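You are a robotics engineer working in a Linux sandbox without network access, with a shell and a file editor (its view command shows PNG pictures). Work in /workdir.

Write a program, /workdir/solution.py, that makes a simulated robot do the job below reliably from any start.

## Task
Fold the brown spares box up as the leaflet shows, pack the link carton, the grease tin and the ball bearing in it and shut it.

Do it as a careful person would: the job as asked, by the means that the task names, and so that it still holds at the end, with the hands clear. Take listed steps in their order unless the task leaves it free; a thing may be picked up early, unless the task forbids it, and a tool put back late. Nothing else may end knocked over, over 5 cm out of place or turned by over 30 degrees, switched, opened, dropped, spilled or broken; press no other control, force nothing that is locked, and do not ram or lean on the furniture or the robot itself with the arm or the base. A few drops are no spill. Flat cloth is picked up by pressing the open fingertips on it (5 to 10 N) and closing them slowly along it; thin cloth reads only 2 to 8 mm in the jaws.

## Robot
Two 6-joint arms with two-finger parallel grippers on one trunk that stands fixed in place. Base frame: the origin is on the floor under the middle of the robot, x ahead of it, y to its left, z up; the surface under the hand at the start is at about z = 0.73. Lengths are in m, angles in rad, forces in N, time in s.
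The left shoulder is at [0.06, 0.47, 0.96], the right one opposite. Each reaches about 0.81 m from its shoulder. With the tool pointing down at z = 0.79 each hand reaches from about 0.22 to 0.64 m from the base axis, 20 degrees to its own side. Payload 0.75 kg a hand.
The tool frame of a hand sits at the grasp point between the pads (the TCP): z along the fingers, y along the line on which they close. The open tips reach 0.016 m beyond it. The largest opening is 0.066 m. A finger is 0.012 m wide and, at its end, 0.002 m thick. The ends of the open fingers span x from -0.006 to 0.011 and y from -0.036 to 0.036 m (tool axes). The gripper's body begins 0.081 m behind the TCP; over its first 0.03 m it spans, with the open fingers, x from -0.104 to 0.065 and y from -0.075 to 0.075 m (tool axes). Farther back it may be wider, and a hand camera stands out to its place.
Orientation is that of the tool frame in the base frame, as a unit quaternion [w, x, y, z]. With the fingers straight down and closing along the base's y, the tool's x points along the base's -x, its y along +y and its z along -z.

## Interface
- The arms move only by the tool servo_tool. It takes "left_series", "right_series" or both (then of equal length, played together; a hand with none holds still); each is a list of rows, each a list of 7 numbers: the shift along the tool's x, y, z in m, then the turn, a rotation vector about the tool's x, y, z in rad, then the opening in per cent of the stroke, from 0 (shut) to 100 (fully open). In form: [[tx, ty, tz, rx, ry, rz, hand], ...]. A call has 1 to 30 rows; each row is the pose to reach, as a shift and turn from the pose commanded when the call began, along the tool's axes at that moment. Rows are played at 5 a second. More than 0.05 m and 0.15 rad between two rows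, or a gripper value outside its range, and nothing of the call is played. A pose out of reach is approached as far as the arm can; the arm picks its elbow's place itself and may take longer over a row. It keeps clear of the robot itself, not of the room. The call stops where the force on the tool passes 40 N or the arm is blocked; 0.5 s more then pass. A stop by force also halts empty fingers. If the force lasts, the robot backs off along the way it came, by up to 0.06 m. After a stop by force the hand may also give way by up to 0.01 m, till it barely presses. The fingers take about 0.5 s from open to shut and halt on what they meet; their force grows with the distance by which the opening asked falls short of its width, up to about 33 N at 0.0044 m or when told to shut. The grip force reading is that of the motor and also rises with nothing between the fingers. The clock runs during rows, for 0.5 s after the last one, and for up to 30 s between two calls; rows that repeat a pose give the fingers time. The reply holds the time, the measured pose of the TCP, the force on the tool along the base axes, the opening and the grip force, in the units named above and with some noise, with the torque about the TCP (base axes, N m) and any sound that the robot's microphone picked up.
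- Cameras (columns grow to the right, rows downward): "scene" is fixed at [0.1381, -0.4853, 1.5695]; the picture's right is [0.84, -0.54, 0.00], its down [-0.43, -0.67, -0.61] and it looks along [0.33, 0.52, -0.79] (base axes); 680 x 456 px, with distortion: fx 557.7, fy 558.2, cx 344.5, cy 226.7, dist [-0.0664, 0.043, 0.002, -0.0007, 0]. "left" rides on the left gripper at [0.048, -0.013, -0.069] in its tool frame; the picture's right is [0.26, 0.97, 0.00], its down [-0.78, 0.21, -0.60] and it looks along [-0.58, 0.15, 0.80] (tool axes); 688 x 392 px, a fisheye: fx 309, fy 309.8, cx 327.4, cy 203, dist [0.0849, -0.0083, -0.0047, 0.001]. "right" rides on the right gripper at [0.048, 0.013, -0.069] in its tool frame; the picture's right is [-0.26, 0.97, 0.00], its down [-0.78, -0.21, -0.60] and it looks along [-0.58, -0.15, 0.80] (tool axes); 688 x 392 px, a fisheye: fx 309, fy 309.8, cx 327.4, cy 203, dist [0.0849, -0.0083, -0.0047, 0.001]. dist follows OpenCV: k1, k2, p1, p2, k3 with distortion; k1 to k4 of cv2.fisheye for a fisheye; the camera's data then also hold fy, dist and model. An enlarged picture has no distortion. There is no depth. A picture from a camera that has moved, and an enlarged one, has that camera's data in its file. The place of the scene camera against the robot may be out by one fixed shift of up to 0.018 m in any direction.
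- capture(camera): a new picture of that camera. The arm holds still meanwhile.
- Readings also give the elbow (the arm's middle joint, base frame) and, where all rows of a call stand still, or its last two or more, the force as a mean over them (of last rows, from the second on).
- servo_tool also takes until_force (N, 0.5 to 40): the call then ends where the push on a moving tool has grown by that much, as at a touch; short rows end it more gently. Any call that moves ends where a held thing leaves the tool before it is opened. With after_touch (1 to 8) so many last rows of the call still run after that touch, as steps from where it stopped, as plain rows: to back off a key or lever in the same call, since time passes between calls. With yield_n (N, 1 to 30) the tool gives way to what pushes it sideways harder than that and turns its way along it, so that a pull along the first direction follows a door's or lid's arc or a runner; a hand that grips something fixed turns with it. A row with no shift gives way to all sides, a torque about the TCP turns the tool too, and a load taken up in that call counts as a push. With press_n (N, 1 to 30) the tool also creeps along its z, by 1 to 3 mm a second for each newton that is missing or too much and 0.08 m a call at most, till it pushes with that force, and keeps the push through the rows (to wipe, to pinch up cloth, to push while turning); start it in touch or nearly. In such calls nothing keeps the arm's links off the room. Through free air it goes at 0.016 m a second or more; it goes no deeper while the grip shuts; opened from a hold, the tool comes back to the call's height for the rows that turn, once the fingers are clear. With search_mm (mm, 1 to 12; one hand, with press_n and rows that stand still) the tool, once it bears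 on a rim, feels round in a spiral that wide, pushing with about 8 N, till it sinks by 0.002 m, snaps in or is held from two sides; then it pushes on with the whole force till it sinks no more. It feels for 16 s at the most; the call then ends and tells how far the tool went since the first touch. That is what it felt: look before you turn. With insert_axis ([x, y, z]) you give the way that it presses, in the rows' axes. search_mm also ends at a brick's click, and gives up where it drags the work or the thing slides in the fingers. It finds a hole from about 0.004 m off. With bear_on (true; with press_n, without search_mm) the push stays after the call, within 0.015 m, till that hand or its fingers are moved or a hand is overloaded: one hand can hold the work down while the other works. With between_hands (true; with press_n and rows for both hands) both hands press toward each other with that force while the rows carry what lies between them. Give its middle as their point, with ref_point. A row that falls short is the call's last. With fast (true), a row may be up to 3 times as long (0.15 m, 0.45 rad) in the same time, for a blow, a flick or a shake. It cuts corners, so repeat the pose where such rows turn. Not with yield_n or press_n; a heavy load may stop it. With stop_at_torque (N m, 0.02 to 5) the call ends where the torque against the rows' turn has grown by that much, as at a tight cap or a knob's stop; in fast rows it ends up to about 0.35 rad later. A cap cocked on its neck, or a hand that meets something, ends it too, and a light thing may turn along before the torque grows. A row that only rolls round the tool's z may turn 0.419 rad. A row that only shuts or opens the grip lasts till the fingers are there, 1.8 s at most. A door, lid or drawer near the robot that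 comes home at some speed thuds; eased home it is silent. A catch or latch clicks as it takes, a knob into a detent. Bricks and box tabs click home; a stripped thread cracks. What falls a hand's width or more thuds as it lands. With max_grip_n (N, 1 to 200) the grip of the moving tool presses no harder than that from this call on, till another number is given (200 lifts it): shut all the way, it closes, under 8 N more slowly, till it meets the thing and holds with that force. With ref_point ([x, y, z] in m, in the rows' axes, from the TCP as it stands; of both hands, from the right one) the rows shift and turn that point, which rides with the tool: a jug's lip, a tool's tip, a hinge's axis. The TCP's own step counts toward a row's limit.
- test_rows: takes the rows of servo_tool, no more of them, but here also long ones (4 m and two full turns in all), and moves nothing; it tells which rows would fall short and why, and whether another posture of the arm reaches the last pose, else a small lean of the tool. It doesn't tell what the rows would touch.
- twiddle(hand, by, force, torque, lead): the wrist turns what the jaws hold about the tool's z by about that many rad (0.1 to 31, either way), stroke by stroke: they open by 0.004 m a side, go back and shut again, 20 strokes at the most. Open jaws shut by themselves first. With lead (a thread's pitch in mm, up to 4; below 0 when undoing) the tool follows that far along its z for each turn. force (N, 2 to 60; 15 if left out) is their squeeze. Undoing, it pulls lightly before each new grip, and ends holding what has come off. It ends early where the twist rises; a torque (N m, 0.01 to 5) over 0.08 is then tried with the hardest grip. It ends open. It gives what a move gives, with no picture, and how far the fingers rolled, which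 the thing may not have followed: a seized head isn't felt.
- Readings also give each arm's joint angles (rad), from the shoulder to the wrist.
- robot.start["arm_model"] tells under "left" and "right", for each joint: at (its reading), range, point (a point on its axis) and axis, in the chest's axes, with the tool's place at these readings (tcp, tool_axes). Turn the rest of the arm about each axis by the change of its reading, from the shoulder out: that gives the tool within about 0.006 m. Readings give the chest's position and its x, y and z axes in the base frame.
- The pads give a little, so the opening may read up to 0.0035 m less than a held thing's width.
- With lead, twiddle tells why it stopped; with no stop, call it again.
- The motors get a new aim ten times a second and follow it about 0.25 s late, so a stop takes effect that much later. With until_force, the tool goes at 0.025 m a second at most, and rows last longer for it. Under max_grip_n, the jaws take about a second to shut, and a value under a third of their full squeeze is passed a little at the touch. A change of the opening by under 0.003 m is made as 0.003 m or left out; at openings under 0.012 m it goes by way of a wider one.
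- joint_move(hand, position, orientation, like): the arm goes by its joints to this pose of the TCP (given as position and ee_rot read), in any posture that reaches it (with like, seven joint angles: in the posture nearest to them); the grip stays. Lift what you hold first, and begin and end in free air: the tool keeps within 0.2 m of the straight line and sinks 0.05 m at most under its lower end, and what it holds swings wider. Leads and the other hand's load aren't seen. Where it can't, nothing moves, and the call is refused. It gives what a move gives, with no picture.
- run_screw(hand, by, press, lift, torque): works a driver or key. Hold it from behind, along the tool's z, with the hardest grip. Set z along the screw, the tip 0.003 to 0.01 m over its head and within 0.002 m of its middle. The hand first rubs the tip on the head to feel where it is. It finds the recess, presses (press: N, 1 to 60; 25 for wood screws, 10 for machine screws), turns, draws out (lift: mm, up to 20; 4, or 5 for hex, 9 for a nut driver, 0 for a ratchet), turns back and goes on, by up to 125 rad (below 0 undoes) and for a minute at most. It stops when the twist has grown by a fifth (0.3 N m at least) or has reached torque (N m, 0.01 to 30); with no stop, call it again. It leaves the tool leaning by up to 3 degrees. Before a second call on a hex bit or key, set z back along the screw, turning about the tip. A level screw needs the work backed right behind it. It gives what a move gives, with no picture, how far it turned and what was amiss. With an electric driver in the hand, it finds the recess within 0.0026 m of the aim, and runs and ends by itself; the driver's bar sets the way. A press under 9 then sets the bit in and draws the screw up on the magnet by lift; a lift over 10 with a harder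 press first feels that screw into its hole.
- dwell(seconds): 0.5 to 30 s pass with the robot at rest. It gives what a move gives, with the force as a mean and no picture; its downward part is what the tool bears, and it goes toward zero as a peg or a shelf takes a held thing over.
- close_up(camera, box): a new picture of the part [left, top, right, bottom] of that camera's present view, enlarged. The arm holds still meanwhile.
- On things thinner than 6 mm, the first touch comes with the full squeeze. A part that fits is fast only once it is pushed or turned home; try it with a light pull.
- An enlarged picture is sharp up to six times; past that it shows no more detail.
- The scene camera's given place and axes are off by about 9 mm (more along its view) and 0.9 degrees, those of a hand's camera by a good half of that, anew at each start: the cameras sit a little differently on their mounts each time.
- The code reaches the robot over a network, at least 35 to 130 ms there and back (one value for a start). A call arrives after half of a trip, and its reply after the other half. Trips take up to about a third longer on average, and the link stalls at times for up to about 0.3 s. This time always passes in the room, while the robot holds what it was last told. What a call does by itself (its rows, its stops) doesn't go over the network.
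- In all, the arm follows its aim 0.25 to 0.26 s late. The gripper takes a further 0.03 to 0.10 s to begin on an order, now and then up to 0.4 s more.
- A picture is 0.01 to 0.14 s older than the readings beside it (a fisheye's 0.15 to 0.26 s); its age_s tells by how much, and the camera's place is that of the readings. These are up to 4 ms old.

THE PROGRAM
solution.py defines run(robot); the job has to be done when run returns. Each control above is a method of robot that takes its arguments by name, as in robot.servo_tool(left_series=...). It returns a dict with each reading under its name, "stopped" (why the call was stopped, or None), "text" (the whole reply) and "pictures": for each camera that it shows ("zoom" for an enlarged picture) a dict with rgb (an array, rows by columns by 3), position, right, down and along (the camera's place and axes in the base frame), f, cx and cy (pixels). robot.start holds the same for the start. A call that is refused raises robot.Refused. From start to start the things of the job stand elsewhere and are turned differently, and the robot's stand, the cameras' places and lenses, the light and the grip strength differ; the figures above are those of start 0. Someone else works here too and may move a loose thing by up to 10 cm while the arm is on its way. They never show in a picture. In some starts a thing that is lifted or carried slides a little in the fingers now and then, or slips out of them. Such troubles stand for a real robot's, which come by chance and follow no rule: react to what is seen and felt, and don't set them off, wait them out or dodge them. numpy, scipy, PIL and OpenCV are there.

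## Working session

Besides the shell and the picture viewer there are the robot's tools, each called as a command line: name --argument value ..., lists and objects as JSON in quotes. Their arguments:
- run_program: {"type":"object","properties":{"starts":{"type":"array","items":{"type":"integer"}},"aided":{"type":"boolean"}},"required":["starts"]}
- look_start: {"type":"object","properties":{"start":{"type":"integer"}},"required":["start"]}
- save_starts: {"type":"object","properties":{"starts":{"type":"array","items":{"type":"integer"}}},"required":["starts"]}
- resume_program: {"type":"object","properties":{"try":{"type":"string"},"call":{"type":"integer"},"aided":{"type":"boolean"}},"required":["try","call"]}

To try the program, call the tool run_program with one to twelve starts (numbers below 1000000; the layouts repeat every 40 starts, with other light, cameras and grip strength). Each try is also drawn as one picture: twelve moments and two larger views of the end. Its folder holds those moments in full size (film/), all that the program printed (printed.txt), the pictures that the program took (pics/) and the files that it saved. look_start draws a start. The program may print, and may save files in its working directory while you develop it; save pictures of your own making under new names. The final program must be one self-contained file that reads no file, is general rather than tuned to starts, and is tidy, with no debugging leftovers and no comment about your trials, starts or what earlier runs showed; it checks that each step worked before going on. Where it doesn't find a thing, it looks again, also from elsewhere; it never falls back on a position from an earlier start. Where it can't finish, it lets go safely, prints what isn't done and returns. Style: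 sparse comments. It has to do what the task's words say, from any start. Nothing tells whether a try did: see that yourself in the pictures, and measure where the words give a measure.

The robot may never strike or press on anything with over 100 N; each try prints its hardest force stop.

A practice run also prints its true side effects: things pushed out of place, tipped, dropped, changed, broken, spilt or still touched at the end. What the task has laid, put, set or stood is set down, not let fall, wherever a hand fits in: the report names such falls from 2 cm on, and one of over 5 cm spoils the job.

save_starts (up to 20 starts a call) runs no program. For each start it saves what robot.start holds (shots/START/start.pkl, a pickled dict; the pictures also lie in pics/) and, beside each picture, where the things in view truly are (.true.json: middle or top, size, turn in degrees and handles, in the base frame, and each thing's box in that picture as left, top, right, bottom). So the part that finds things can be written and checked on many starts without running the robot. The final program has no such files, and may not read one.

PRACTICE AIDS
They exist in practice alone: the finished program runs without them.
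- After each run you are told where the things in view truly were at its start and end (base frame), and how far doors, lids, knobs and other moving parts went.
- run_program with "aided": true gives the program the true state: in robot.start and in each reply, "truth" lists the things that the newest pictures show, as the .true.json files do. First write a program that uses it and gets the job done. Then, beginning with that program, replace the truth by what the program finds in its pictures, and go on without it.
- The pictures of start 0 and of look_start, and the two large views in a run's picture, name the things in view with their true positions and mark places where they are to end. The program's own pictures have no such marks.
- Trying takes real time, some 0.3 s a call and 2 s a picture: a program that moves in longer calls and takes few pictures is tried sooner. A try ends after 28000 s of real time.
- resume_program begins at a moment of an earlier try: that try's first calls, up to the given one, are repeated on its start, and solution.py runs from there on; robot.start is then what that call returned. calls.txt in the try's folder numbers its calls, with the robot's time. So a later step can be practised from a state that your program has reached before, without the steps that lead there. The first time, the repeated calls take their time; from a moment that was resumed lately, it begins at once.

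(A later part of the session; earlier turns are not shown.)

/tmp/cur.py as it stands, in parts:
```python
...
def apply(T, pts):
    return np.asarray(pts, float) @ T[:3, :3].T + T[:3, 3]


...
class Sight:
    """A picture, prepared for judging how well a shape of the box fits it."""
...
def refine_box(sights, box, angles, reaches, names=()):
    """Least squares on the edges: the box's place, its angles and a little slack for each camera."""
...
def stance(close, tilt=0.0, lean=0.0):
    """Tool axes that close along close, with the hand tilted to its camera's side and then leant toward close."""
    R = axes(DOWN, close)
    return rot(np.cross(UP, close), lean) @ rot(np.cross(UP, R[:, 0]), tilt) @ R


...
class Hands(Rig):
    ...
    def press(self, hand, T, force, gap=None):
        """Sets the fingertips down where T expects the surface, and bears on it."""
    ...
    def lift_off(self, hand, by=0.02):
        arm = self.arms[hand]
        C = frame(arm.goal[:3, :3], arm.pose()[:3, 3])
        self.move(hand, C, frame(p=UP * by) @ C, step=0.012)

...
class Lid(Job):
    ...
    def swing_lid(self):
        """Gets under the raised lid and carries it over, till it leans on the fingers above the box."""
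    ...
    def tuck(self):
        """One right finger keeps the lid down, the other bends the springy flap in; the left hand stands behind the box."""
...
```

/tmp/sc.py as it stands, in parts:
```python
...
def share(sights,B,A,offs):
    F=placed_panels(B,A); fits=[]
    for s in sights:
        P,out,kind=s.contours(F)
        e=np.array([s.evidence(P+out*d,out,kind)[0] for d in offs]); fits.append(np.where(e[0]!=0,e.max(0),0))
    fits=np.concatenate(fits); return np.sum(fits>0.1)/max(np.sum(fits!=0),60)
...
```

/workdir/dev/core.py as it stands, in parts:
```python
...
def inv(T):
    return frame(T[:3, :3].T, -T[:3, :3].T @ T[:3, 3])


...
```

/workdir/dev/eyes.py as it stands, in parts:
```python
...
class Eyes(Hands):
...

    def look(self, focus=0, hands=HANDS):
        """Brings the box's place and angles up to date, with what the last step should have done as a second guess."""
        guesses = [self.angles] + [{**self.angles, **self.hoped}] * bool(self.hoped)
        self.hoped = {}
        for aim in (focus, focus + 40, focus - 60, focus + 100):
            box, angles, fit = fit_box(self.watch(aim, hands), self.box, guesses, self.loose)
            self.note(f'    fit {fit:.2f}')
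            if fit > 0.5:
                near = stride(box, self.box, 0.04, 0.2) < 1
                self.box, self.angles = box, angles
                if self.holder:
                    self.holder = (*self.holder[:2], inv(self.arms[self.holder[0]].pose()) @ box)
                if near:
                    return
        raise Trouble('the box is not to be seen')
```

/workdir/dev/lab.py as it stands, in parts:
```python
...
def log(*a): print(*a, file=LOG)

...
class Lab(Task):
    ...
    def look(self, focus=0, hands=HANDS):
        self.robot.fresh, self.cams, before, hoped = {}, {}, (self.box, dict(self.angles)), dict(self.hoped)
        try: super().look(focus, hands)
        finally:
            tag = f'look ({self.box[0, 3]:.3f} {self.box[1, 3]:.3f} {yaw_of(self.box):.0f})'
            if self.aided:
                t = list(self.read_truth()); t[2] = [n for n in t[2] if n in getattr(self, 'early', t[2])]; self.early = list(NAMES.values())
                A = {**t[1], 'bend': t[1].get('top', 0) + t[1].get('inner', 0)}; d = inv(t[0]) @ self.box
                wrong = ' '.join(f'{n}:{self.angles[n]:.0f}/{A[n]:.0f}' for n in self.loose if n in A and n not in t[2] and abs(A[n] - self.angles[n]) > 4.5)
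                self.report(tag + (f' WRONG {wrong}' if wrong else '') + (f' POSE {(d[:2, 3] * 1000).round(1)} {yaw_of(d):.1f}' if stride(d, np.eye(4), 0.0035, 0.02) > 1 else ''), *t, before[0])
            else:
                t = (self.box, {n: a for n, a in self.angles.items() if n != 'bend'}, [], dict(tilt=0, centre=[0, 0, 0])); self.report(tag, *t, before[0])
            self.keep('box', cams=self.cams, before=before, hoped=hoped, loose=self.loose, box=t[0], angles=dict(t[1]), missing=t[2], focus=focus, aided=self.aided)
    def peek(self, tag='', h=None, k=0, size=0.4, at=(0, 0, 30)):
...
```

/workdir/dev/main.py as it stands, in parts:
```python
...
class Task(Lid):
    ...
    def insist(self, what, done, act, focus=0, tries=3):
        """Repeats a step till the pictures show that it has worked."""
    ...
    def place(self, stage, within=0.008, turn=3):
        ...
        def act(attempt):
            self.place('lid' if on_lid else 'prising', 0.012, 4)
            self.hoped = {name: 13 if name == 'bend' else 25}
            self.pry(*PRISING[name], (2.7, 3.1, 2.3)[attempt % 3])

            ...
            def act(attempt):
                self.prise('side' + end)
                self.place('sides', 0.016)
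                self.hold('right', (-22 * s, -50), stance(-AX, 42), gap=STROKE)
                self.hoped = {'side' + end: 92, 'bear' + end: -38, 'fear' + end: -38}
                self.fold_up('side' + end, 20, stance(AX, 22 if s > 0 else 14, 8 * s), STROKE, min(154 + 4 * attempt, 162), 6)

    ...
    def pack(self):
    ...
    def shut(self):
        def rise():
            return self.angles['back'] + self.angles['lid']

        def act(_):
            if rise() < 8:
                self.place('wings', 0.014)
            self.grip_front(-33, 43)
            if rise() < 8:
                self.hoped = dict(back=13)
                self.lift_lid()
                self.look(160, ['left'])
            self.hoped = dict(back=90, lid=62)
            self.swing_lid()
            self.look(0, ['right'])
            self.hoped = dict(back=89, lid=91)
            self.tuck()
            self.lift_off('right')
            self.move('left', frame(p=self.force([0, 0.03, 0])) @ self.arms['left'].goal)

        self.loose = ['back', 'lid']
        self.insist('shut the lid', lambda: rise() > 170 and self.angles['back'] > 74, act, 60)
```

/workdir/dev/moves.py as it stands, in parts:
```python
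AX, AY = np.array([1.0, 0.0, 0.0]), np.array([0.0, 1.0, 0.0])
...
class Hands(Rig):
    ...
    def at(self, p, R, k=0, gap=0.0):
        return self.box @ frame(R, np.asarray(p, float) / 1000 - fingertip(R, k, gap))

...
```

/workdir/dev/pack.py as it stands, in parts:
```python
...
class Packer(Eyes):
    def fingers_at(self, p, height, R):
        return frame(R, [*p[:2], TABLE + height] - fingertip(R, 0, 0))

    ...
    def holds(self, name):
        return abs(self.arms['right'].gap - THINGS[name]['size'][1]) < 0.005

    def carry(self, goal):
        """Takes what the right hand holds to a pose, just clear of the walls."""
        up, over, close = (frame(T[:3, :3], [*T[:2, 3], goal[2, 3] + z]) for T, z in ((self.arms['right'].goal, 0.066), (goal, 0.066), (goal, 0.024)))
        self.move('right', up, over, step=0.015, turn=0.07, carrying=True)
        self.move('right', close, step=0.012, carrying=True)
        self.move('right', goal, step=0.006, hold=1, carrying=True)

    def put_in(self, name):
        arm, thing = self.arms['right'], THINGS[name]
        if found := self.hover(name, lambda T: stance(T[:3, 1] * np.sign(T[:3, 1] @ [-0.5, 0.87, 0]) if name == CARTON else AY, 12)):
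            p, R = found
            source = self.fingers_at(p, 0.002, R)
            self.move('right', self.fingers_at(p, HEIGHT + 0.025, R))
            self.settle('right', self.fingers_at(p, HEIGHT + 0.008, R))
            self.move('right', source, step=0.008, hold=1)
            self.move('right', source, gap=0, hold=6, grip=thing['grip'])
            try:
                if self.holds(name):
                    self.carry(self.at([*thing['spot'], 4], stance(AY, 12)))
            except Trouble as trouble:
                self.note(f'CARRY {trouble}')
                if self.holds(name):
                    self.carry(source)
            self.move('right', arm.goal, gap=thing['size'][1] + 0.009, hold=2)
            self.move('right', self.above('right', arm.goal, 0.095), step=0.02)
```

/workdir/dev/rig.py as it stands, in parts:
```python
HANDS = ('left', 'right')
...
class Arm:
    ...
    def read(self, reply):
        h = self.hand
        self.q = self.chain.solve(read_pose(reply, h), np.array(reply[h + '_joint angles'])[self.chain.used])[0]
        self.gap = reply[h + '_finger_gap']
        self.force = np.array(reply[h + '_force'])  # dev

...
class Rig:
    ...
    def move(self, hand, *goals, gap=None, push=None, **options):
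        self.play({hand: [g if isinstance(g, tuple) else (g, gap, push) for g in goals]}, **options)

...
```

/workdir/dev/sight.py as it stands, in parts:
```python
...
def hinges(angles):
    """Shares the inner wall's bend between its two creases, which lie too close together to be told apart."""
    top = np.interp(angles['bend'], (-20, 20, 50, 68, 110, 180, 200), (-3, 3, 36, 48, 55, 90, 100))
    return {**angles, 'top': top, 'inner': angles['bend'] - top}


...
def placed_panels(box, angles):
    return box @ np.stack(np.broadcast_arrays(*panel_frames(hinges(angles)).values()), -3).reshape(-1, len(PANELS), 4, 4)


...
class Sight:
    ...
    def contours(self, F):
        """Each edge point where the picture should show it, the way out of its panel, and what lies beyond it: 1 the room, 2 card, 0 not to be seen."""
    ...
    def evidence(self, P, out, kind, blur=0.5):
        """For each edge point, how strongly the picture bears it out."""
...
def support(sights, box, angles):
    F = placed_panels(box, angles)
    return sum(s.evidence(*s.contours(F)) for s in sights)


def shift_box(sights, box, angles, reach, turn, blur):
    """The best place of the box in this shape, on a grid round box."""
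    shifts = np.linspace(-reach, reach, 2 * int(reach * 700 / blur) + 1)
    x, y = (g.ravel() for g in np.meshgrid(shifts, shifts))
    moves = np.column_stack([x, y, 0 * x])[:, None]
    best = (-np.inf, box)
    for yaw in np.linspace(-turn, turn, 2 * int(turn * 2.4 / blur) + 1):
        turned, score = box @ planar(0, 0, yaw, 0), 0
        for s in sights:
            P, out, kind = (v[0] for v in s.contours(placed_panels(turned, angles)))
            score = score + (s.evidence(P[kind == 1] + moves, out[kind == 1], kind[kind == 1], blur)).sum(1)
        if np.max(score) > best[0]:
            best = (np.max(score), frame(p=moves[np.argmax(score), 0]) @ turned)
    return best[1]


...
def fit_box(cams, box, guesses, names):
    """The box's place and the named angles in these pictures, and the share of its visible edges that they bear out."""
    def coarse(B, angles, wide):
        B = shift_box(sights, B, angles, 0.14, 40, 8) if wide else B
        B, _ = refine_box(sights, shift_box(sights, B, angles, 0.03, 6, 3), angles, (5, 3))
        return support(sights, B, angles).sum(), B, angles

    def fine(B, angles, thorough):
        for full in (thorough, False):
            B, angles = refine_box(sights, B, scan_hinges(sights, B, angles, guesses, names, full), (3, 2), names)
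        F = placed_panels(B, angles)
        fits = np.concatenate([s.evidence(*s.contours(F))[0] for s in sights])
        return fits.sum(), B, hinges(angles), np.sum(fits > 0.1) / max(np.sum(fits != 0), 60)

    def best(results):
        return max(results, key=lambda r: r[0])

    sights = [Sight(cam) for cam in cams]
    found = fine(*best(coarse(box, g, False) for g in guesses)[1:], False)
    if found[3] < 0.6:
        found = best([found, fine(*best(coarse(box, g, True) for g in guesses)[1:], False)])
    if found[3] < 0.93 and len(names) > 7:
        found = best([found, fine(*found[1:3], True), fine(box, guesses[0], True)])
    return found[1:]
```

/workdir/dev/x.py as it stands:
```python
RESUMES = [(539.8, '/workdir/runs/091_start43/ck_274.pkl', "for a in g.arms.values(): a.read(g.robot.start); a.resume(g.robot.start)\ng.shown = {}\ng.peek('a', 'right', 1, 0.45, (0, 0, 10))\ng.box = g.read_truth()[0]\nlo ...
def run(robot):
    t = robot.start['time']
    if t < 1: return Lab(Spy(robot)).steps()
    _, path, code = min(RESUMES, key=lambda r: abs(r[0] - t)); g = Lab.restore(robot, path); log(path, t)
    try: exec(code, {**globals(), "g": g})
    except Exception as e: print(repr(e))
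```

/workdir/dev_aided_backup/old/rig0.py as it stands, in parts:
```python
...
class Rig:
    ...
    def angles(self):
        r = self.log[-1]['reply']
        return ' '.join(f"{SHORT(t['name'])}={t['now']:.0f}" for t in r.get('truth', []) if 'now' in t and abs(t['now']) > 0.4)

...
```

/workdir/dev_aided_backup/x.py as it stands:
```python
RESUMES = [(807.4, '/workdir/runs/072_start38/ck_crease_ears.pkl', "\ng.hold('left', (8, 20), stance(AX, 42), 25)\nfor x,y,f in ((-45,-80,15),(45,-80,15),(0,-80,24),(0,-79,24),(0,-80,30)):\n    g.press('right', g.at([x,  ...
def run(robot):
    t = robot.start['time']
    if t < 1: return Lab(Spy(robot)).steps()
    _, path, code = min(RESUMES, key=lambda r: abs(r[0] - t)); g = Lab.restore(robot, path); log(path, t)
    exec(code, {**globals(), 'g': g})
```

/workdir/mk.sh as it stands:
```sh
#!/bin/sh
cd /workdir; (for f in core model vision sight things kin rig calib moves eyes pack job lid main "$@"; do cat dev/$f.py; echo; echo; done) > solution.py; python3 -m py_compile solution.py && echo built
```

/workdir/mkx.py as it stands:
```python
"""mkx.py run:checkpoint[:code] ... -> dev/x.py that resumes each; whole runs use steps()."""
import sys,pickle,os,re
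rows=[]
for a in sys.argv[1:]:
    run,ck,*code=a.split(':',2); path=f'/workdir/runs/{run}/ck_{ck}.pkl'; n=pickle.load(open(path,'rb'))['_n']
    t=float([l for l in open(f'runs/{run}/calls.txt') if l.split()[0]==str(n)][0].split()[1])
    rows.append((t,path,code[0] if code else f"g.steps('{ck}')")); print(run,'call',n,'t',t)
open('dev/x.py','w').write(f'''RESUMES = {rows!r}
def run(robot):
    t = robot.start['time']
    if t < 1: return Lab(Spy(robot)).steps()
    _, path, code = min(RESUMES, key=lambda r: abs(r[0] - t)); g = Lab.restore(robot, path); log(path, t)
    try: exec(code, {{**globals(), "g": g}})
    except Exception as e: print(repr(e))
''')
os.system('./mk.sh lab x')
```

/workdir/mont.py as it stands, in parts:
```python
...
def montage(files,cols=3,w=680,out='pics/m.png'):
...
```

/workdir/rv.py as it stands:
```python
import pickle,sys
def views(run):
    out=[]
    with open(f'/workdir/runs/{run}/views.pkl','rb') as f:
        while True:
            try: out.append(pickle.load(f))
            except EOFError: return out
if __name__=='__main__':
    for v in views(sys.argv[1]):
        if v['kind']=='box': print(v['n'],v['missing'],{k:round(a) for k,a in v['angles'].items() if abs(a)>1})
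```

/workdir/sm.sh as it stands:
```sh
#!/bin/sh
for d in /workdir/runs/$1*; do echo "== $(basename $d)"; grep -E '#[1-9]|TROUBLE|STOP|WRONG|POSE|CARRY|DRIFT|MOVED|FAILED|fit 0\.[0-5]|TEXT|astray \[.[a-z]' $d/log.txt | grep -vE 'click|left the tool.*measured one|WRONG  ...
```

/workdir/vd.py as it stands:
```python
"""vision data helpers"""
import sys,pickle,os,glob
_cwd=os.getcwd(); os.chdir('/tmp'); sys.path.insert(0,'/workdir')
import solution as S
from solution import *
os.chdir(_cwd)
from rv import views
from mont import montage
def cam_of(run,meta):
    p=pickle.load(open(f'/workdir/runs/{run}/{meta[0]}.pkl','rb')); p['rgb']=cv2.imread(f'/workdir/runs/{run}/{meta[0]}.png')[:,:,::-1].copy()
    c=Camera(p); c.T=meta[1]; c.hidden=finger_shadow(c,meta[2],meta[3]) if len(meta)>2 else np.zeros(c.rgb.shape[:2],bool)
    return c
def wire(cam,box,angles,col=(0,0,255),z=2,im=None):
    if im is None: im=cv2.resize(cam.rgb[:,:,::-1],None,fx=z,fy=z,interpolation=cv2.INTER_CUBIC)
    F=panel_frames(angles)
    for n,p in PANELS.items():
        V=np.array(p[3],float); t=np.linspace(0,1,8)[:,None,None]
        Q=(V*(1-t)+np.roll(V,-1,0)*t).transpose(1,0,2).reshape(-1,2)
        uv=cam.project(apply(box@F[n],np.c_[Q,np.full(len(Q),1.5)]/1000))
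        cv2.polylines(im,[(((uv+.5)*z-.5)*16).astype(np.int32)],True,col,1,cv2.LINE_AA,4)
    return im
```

```bash
cd /workdir; python3 - <<'E'
def sub(f,a,b):
    s=open(f).read(); assert s.count(a)==1,(f,a,s.count(a)); open(f,'w').write(s.replace(a,b))
sub('dev/sight.py','''def shift_box(''','''def share(sights, box, angles, slack=(0,)):
    """The share of the visible edges that the pictures bear out, at one of these distances from where they should be."""
    F, fits = placed_panels(box, angles), []
    for s in sights:
        P, out, kind = s.contours(F)
        fit = s.evidence(P + out * np.reshape(slack, (-1, 1, 1)), out, kind)
        fits += list(fit.max(0)[fit[0] != 0])
    return np.sum(np.array(fits) > 0.1) / max(len(fits), 60)


def shift_box(''')
sub('dev/sight.py','''        F = placed_panels(B, angles)
        fits = np.concatenate([s.evidence(*s.contours(F))[0] for s in sights])
        return fits.sum(), B, hinges(angles), np.sum(fits > 0.1) / max(np.sum(fits != 0), 60)
''','''        return support(sights, B, angles).sum(), B, hinges(angles), share(sights, B, angles, (0, -0.0015, -0.003, 0.0015))
''')
sub('dev/sight.py','''    if found[3] < 0.6:
''','''    if found[3] < 0.8:
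''')
sub('dev/sight.py','''    if found[3] < 0.93 and len(names) > 7:
''','''    if found[3] < 0.8 or (len(names) > 7 and share(sights, *found[1:3]) < 0.93):
''')
sub('dev/eyes.py','if fit > 0.5:','if fit > 0.74:')
E
./mk.sh lab x; sed -i 's/fit 0\\.\[0-5\]/fit 0\\.[0-7]/' sm.sh; grep -c '0-7' sm.sh
cat > /tmp/sc2.py <<'E'
import sys,re; sys.path.insert(0,'/workdir')
from vd import *
import multiprocessing as mp
cv2.setNumThreads(1)
def one(job):
    run,v,old=job
    cams=[cam_of(run,v['cams'][h]) for h in HANDS if h in v['cams']]
    G=[v['before'][1]]+[{**v['before'][1],**v['hoped']}]*bool(v['hoped'])
    B,A,q=fit_box(cams,v['before'][0],G,v['loose']); d=inv(v['box'])@B
    bad={k:f'{A[k]:.0f}/{v["angles"][k]:.0f}' for k in v['loose'] if k in v['angles'] and abs(A[k]-v['angles'][k])>7}
    return q,f"{run} {v['n']} {old} -> {q:.2f} {(d[:2,3]*1000).round()} {bad}"
runs=[os.path.basename(r) for a in sys.argv[1].split(',') for r in sorted(glob.glob(f'/workdir/runs/{a}*')) if os.path.exists(r+'/views.pkl')]
jobs=[]
for r in runs:
    fit={int(a):float(b) for a,b in re.findall(r'\[(\d+) \d+s\] +fit ([\d.]+)',open(f'/workdir/runs/{r}/log.txt').read())}
    jobs+=[(r,v,fit[v['n']]) for v in views(r) if v['kind']=='box' and fit.get(v['n'],1)<0.8]
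with mp.Pool(2) as p: R=sorted(p.map(one,jobs,1))
print(len(R)); print('\n'.join(r[1] for r in R[:14]))
E
time python3 /tmp/sc2.py 078,085,087,091
```

```text
built
1
51
087_start2 689 0.56 -> 0.72 [1. 3.] {'back': '67/53', 'lid': '104/20'}
085_start2 685 0.76 -> 0.87 [2. 0.] {}
087_start2 668 0.71 -> 0.88 [ 2. -0.] {'back': '78/91', 'lid': '56/41'}
078_start1 815 0.58 -> 0.88 [1. 0.] {}
078_start9 746 0.66 -> 0.88 [ 3. -1.] {}
091_start46 734 0.77 -> 0.89 [2. 1.] {}
078_start26 688 0.56 -> 0.89 [-5.  2.] {}
091_start50 672 0.79 -> 0.89 [1. 0.] {}
078_start9 789 0.67 -> 0.90 [ 4. -0.] {}
091_start48 739 0.5 -> 0.90 [-2. -0.] {}
091_start46 755 0.66 -> 0.90 [ 3. -4.] {}
085_start2 430 0.77 -> 0.90 [ 1. -0.] {}
078_start9 704 0.73 -> 0.90 [ 3. -0.] {}
078_start26 709 0.74 -> 0.90 [-2. -5.] {'back': '82/89'}
real	0m31.769s
user	0m59.848s
sys	0m1.783s
```

```bash
cd /workdir; sed -i 's/if fit > 0.74:/if fit > 0.78:/' dev/eyes.py; cat > /tmp/d.py <<'E'
import sys; sys.path.insert(0,'/workdir')
from vd import *
run='087_start2'; v=[v for v in views(run) if v['kind']=='box' and v['n']==689][0]
cams=[cam_of(run,v['cams'][h]) for h in HANDS]; S=[Sight(c) for c in cams]
print({k:round(x) for k,x in v['angles'].items()}); print({k:round(x) for k,x in v['before'][1].items()}, v['hoped'])
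G=[v['before'][1],{**v['before'][1],**v['hoped']}]
B,A,q=fit_box(cams,v['before'][0],G,v['loose']); print(support(S,B,A).sum())
for A2 in ({**A,'back':v['angles']['back'],'lid':v['angles']['lid']},{**A,**v['angles']}):
    B2,_=refine_box(S,v['box'],A2,(3,2)); print(support(S,B2,A2).sum(),share(S,B2,A2,(0,-0.0015,-0.003,0.0015)))
montage([wire(c,v['box'],v['angles']) for c in cams],2,700,'/workdir/pics/m.png')
E
python3 /tmp/d.py
```

```text
{'wing-': 76, 'flap': 67, 'lid': 20, 'bear-': 92, 'back': 53, 'fear-': 90, 'bear+': 92, 'wing+': 98, 'inner': 88, 'top': 91, 'front': 89, 'side-': 89, 'side+': 90, 'fear+': 90}
{'side-': 89, 'side+': 89, 'bear-': 90, 'bear+': 89, 'fear-': 90, 'fear+': 90, 'front': 90, 'bend': 179, 'back': 78, 'lid': 56, 'wing-': 92, 'wing+': 100, 'flap': 67, 'top': 90, 'inner': 90} {'back': 89, 'lid': 91}
28.69906225292266
-5.454229930278989 0.5974025974025974
5.165830330475245 0.6278026905829597
```

View /workdir/pics/m.png

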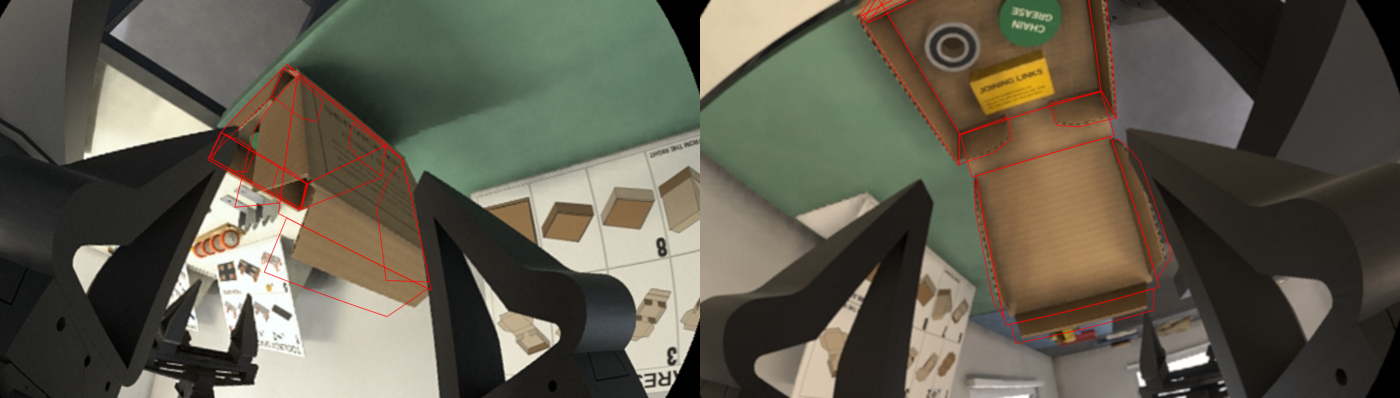

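```bash
cd /workdir; python3 - <<'E'
def sub(f,a,b):
    s=open(f).read(); assert s.count(a)==1,(f,a,s.count(a)); open(f,'w').write(s.replace(a,b))
sub('dev/main.py','''            self.hoped = dict(back=90, lid=62)
            self.swing_lid()
            self.look(0, ['right'])
            self.hoped = dict(back=89, lid=91)
            self.tuck()
''','''            self.swing_lid()
            self.angles.update(back=90, lid=62)
            self.look(0, ['right'], ['back', 'lid'])
            self.angles.update(back=53, lid=35)
            self.hoped = dict(back=89, lid=91)
            self.tuck()
''')
sub('dev/main.py',"self.look(160, ['left'])","self.look(160, ['left'], ['back', 'lid'])")
sub('dev/main.py',"""        self.loose = ['back', 'lid']
        self.insist('shut the lid', lambda: rise() > 170 and self.angles['back'] > 74, act, 60)""","""        self.loose = ['back', 'lid', 'flap', 'wing-', 'wing+']
        self.insist('shut the lid', lambda: rise() > 173 and self.angles['back'] > 76, act, 60)""")
sub('dev/eyes.py','def look(self, focus=0, hands=HANDS):','def look(self, focus=0, hands=HANDS, loose=None):')
sub('dev/eyes.py','guesses, self.loose)','guesses, loose or self.loose)')
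sub('dev/lab.py','def look(self, focus=0, hands=HANDS):','def look(self, focus=0, hands=HANDS, loose=None):')
sub('dev/lab.py','super().look(focus, hands)','super().look(focus, hands, loose)')
sub('dev/lab.py','loose=self.loose,','loose=loose or self.loose,')
E
./mk.sh lab x; cat > /tmp/d.py <<'E'
import sys; sys.path.insert(0,'/workdir')
from vd import *
import multiprocessing as mp
cv2.setNumThreads(1)
def one(job):
    run,v=job
    cams=[cam_of(run,v['cams'][h]) for h in HANDS]; S=[Sight(c) for c in cams]
    G=[{**v['before'][1],'back':53,'lid':35},{**v['before'][1],'back':89,'lid':91}]
    B,A,q=fit_box(cams,v['before'][0],G,['back', 'lid', 'flap', 'wing-', 'wing+'])
    return f"{run} {q:.2f} rise {A['back']+A['lid']:.1f} "+' '.join(f"{k} {A[k]:.0f}/{v['angles'][k]:.0f}" for k in ['back', 'lid', 'flap', 'wing-', 'wing+'])
runs=[os.path.basename(r) for a in sys.argv[1].split(',') for r in sorted(glob.glob(f'/workdir/runs/{a}*')) if os.path.exists(r+'/views.pkl')]
jobs=[(r,v) for r in runs for v in views(r) if v['kind']=='box' and len(v['loose'])==2 and len(v['cams'])==2]
with mp.Pool(2) as p: print('\n'.join(p.map(one,jobs,1)))
E
python3 /tmp/d.py 078,085,087,088,091
```

```text
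built
078_start1 0.90 rise 176.6 back 85/88 lid 91/92 flap 107/88 wing- 106/101 wing+ 103/102
078_start14 0.93 rise 177.3 back 88/88 lid 89/93 flap 111/86 wing- 106/102 wing+ 103/102
078_start20 0.96 rise 178.7 back 84/89 lid 95/92 flap 68/88 wing- 110/101 wing+ 103/102
078_start26 0.92 rise 175.3 back 82/89 lid 94/92 flap 109/88 wing- 106/102 wing+ 103/102
078_start9 0.89 rise 176.9 back 81/88 lid 95/92 flap 63/87 wing- 107/102 wing+ 103/102
085_start2 0.94 rise 177.2 back 87/88 lid 90/93 flap 111/87 wing- 109/102 wing+ 103/102
087_start2 0.86 rise 65.0 back 51/53 lid 14/20 flap 70/67 wing- 78/76 wing+ 98/98
088_start2 0.96 rise 177.9 back 90/88 lid 88/93 flap 111/87 wing- 109/92 wing+ 98/96
091_start43 0.97 rise 177.5 back 86/87 lid 92/91 flap 65/88 wing- 109/95 wing+ 98/96
091_start44 0.94 rise 176.9 back 87/88 lid 89/93 flap 113/87 wing- 107/95 wing+ 98/97
091_start46 0.94 rise 176.5 back 84/88 lid 93/92 flap 111/88 wing- 106/95 wing+ 98/96
091_start48 0.97 rise 177.6 back 90/88 lid 87/93 flap 113/87 wing- 107/95 wing+ 98/96
091_start50 0.98 rise 176.6 back 91/88 lid 85/92 flap 112/88 wing- 106/95 wing+ 98/96
```

```bash
cd /workdir; python3 - <<'E'
def sub(f,a,b):
    s=open(f).read(); assert s.count(a)==1,(f,a,s.count(a)); open(f,'w').write(s.replace(a,b))
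sub('dev/main.py','''        def act(_):
            if rise() < 8:
                self.place('wings', 0.014)
''','''        def act(_):
            if rise() > 158:
                self.hoped = dict(back=89, lid=91)
                self.press('right', self.at([0, -50, 54], stance(AY, 25)), 6, 0.0)
                return self.lift_off('right')
            if rise() < 8:
                self.place('wings', 0.014)
''')
sub('dev/main.py','rise() > 173 and','rise() > 172 and')
sub('dev/pack.py','''            try:
                if self.holds(name):
                    self.carry(self.at([*thing['spot'], 4], stance(AY, 12)))
''','''            try:
                if self.holds(name):
                    if apply(inv(self.box), source[:3, 3])[1] < -0.135:
                        gate = self.at([thing['spot'][0], -142, 34], stance(AY, 12))
                        self.move('right', self.fingers_at(p, 0.034, R), gate, step=0.015, turn=0.07, carrying=True)
                    self.carry(self.at([*thing['spot'], 4], stance(AY, 12)))
''')
E
python3 mkx.py 091_start43:274:pass
```

```text
built
091_start43 call 274 t 539.8
```

run_program --starts '[45]' --aided true

```text
start 45: the program ran to its end; ended at 1553 s after 758 calls; force stops 1, the hardest at 40 N; side effects: none; picture: runs/099_start45/film.png
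truly, at the start (base frame, m): brown spares box middle [0.408, 0.124, 0.731], turned -3.0 degrees; link carton middle [0.623, -0.168, 0.739], turned -129.0 degrees; brown spares box inside top [0.408, 0.126, 0.733], turned -3.0 degrees; grease tin middle [0.501, -0.172, 0.739], turned -164.0 degrees; ball bearing middle [0.402, -0.19, 0.739], turned 101.0 degrees; brown spares box inner wall middle [0.4, -0.044, 0.731], turned to 0.0 degrees (shut 90.0, open 0.0); brown spares box left side middle [0.302, 0.129, 0.731], turned to 0.0 degrees (shut 90.0, open 0.0); brown spares box wall top middle [0.402, -0.016, 0.731], turned to -0.0 degrees (shut 90.0, open 0.0); brown spares box left front ear middle [0.297, 0.017, 0.731], turned to -0.0 degrees (shut 90.0, open 0.0); brown spares box front wall middle [0.403, 0.013, 0.731], turned to -0.0 degrees (shut 90.0, open 0.0); brown spares box left back ear middle [0.307, 0.241, 0.731], turned to 0.0 degrees (shut 90.0, open 0.0); wheel fork middle [0.404, -0.439, 0.751], turned -88.0 degrees; brown spares box back wall middle [0.414, 0.236, 0.731], turned to -0.0 degrees (shut 90.0, open 0.0); wheel fork middle [0.274, -0.437, 0.751], turned -92.0 degrees; brown spares box right side middle [0.515, 0.119, 0.731], turned to 0.0 degrees (shut 90.0, open 0.0); brown spares box right front ear middle [0.509, 0.007, 0.731], turned to -0.0 degrees (shut 90.0, open 0.0)
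truly, at the end (base frame, m): brown spares box middle [0.42, -0.138, 0.731], turned 1.0 degrees; brown spares box inside top [0.42, -0.136, 0.733], turned 1.0 degrees; wheel fork middle [0.274, -0.511, 0.751], turned -87.0 degrees; wheel fork middle [0.274, -0.437, 0.751], turned -92.0 degrees; wheel fork middle [0.404, -0.509, 0.751], turned -93.0 degrees; wheel fork middle [0.404, -0.439, 0.751], turned -88.0 degrees; brown spares box wall top middle [0.422, -0.221, 0.782], turned to 89.3 degrees (shut 90.0, open 0.0); brown spares box front wall middle [0.422, -0.224, 0.757], turned to 89.4 degrees (shut 90.0, open 0.0); brown spares box inner wall middle [0.422, -0.217, 0.757], turned to 89.9 degrees (shut 90.0, open 0.0); brown spares box lid flap middle [0.422, -0.213, 0.759], turned to 86.9 degrees (shut 90.0, open 0.0)
truly, parts that move: brown spares box inner wall turns from 90 (shut) to 0 (open) degrees: 0 at the start, 0 to 108.4 on the way, 89.9 at the end; brown spares box left side turns from 90 (shut) to 0 (open) degrees: 0 at the start, 0 to 153 on the way, 89.4 at the end; brown spares box wall top turns from 90 (shut) to 0 (open) degrees: -0 at the start, -0 to 104.8 on the way, 89.3 at the end; brown spares box left front ear turns from 90 (shut) to 0 (open) degrees: -0 at the start, -52.5 to 135.6 on the way, 89.6 at the end; brown spares box front wall turns from 90 (shut) to 0 (open) degrees: -0 at the start, -0.1 to 92.8 on the way, 89.4 at the end; brown spares box left back ear turns from 90 (shut) to 0 (open) degrees: 0 at the start, -52.5 to 172 on the way, 91.1 at the end; brown spares box back wall turns from 90 (shut) to 0 (open) degrees: -0 at the start, -0.2 to 90.6 on the way, 87.7 at the end; brown spares box right side turns from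 90 (shut) to 0 (open) degrees: 0 at the start, 0 to 158.6 on the way, 89.8 at the end
done 758 1553
```

```bash
cd /workdir; ./sm.sh 099; grep -E 'packing|peek top.*ear' runs/099_start45/log.txt | cut -c1-170; tail -3 runs/099_start45/log.txt | cut -c1-200
```

```text
== 099_start45
  TEXT 366 stopped in row 4 (right hand): the force on the tool passed its limit at 40 N ; 
  STOP left before [0.4191, 0.1216, 0.7494] [2.3, 1.5, 25.1] after [0.4192, 0.1225, 0.7501] [-2.2, 2.3, 3.7] [0.538, 0.731, 0.0, 1.789, 1.293, 0.637, 
  STOP right before [0.3834, 0.0327, 0.7971] [-10.3, -19.8, 24.9] after [0.3822, 0.0328, 0.7907] [0.8, 2.3, 0.6] [1.087, 0.855, 0.0, 1.196, -0.368, 0.
[366 748s] TROUBLE Trouble('stopped in row 4 (right hand): the force on the tool passed its limit at 40 N ; ')
[381 774s]    WRONG fear-:89/83 fear+:89/83 | fear+=83 fear-=83 front=51 inner=38 side+=85 side-=85 top=54
[381 774s] roll the inner wall in #1
[696 1420s]    WRONG flap:34/28 | wing-=95
[758 1553s]    WRONG lid:87/93 flap:106/87 wing-:107/95 | 
[202 391s]   peek top tip [-44.2  18.6  19.8] F [-6.  -3.7  8.2] gap 66 | bear-=-52 fear-=-52 side-=153 | off 1 0 0.4
[220 437s]   peek top tip [46.2 20.4 16.3] F [10.6 -2.7  8.1] gap 66 | bear+=-71 fear+=-71 side+=159 | off 1 2 0.8
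[236 486s]   peek top tip [-46.3  59.1  23.4] F [-1.   1.7  1.1] gap 0 | bear-=139 side-=86 | off 1 -0 -0.3
[241 496s]   peek top tip [50.8 59.3 24.2] F [-3.3  1.7  0.5] gap 0 | bear+=132 bear-=72 side+=84 side-=82 | off 2 -0 -0.0
[274 563s]   peek top tip [-58.  -55.4  23.6] F [-1.9 -3.6  1.4] gap 0 | fear-=136 side-=72 | off -0 1 -0.6
[279 574s]   peek top tip [ 55.3 -56.9  26.1] F [-3.7 -3.6  1.6] gap 0 | fear+=137 fear-=70 side+=82 | off -0 1 -0.6
[319 657s]   peek top tip [ -34.6 -112.8   35.9] F [ -6.9 -19.5  15.7] gap 27 | fear+=69 inner=26 top=105 | off -2 -2 1.8
[498 1008s] packing: astray [] outside ['grease tin', 'ball bearing', 'link carton'] 185 227 268
[529 1064s] packing: astray [] outside ['ball bearing', 'link carton'] 3 228 270
[555 1114s] packing: astray [] outside ['link carton'] 2 3 268
[578 1158s] packing: astray [] outside [] 1 2 2
[758 1553s]     fit 0.97
[758 1553s]   look (0.418 -0.140 0) WRONG lid:87/93 flap:106/87 wing-:107/95 |  | off 3 -3 0.5
[758 1553s] === checkpoint end
```

```bash
cd /workdir; ls runs | tail -3; python3 mkx.py 091_start43:274:pass; grep -n "grip=13\|fit > 0.78\|gate" solution.py | cut -c1-120; for d in runs/078* runs/085* runs/091* runs/099*; do echo "$(basename $d): $(grep -E 'peek \((87|89|90),' $d/log.txt | sed 's/.*peek//; s/tip \[[^]]*\]//; s/fear.=[0-9]* //g; s/side.=[0-9]* //g; s/| off.*//' | tr -s ' ' | tr '\n' ';')"; done | cut -c1-290
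```

```text
097_start43
098_start43
099_start45
built
091_start43 call 274 t 539.8
171:          CARTON: dict(size=(0.072, 0.042), grip=13, spot=(0, 38))}
1250:            if fit > 0.78:
1381:                        gate = self.at([thing['spot'][0], -142, 34], stance(AY, 12))
1382:                        self.move('right', self.fingers_at(p, 0.034, R), gate, step=0.015, turn=0.07, carrying=True
078_start1:  (87, 163) F [-3.1 -9.7 3.4] gap 56 | front=92 inner=22 top=46 ; (89, 215) F [-10.5 -20.6 23.9] gap 41 | inner=78 top=26 ; (90, 270) F [ 0.1 -2.8 1.4] gap 14 | front=90 inner=97 top=73 ;
078_start14:  (87, 163) F [-2.5 -8.7 4.2] gap 56 | front=91 inner=19 top=47 ; (89, 215) F [-10. -19.7 23.3] gap 39 | inner=79 top=29 ; (90, 270) F [-2.3 -9.5 -0.7] gap 15 | inner=91 top=77 ;
078_start2:  (87, 163) F [-4.8 -9.2 5.4] gap 56 | front=91 inner=58 top=14 ; (89, 215) F [ -7.4 -13. 9.7] gap 37 | inner=99 top=18 ; (90, 270) F [ -8.7 -14.1 12.7] gap 24 | inner=113 top=26 ; (87, 163) F [-2.5 -6.6 2.5] gap 57 | front=90 ; (89, 215) F [-1.7 -5.8 3.5] gap 37 | front=88 inne
078_start20:  (87, 163) F [-4.1 -9.6 4.8] gap 55 | front=92 inner=23 top=43 ; (89, 215) F [-10.7 -19.7 22.9] gap 40 | inner=75 top=27 ; (90, 270) F [ -5.8 -11.2 0. ] gap 12 | front=90 inner=102 top=70 ;
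078_start26:  (87, 163) F [ -3.8 -11.1 5.4] gap 55 | front=92 inner=22 top=45 ; (89, 215) F [ -8.1 -16.3 13.1] gap 40 | inner=80 top=29 ; (90, 270) F [ -7.3 -14.8 8. ] gap 12 | front=90 inner=100 top=71 ;
078_start33:  (87, 163) F [ -4.4 -10.6 2.9] gap 56 | front=91 inner=59 top=14 ; (89, 215) F [-1.2 -6.7 6.9] gap 38 | inner=98 top=22 ; (90, 270) F [ -8.8 -19.2 11.6] gap 18 | inner=117 top=35 ; (87, 163) F [-3.4 -9.8 4.1] gap 55 | front=90 ; (89, 215) F [-1.4 -6.4 2.8] gap 37 | inner=94 to
078_start38:  (87, 163) F [-3.7 -8.3 4.6] gap 57 | front=91 inner=55 top=16 ; (89, 215) F [ -6.6 -13.7 16.2] gap 39 | inner=99 top=19 ; (90, 270) F [ -4.5 -10.6 17.8] gap 22 | inner=115 top=32 ; (87, 163) F [ -4.1 -10.1 4.9] gap 56 | front=90 ; (89, 215) F [-2.7 -7.7 5. ] gap 37 | inner=92
078_start9:  (87, 163) F [ -6.1 -14.1 6.9] gap 56 | front=92 inner=20 top=49 ; (89, 215) F [-1.3 -5.2 0.7] gap 37 | front=90 inner=61 top=65 ; (90, 270) F [ -5.2 -10.8 2.4] gap 15 | inner=86 top=79 ;
085_start2:  (87, 163) F [-4.7 -9.7 4.1] gap 56 | front=92 inner=14 top=50 ; (89, 215) F [-11.2 -19.6 23. ] gap 40 | inner=71 top=33 ; (90, 270) F [ 0.4 -2.8 5.9] gap 17 | front=90 inner=82 top=82 ;
091_start43:  (87, 163) F [ -5. -13.2 5.1] gap 56 | front=93 inner=15 top=50 ; (89, 215) F [-11.3 -21.6 23. ] gap 42 | inner=73 top=27 ; (90, 270) F [ 1.2 -3.2 10.8] gap 14 | front=90 inner=97 top=73 ;
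091_start44:  (87, 163) F [-2.6 -9.4 4.1] gap 56 | front=92 inner=15 top=51 ; (89, 215) F [-0.1 -3.8 5.7] gap 37 | front=90 inner=68 top=64 ; (90, 270) F [ -4.2 -10.6 -2.6] gap 16 | inner=86 top=80 ;
091_start45:  (87, 163) F [ -3.3 -10.5 5.2] gap 56 | front=92 inner=14 top=50 ; (89, 215) F [ -7.9 -16.3 10.9] gap 41 | inner=74 top=37 ; (90, 270) F [ -9. -17.8 9.9] gap 15 | front=90 inner=102 top=61 ;
091_start46:  (87, 163) F [ -4.6 -11.8 6.1] gap 56 | front=92 inner=13 top=50 ; (89, 215) F [-11. -21. 24.6] gap 41 | inner=74 top=28 ; (90, 270) F [ -3.3 -10. -1.8] gap 15 | front=90 inner=90 top=76 ;
091_start48:  (87, 163) F [-3.3 -7.6 4. ] gap 57 | front=92 inner=12 top=54 ; (89, 215) F [ -8.9 -19.5 23. ] gap 40 | inner=72 top=33 ; (90, 270) F [ 0.5 -4.8 4.9] gap 18 | front=89 inner=76 top=88 ;
091_start50:  (87, 163) F [ -5. -11.4 4.6] gap 56 | front=92 inner=15 top=50 ; (89, 215) F [ -9.4 -18.2 23.4] gap 40 | inner=77 top=27 ; (90, 270) F [ -2.5 -10.6 0.1] gap 14 | front=90 inner=95 top=74 ;
099_start45:  (87, 163) F [ -4.1 -10.6 6.4] gap 56 | front=93 inner=14 top=50 ; (89, 215) F [-10.3 -19.8 24.9] gap 42 | inner=62 top=34 ; (87, 163) F [-4.4 -7.7 3.4] gap 56 | front=91 top=50 ; (89, 215) F [-2.5 -5.9 4.3] gap 37 | front=89 inner=56 top=78 ; (90, 270) F [ -4.8 -10.5 -0.5] ga
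```

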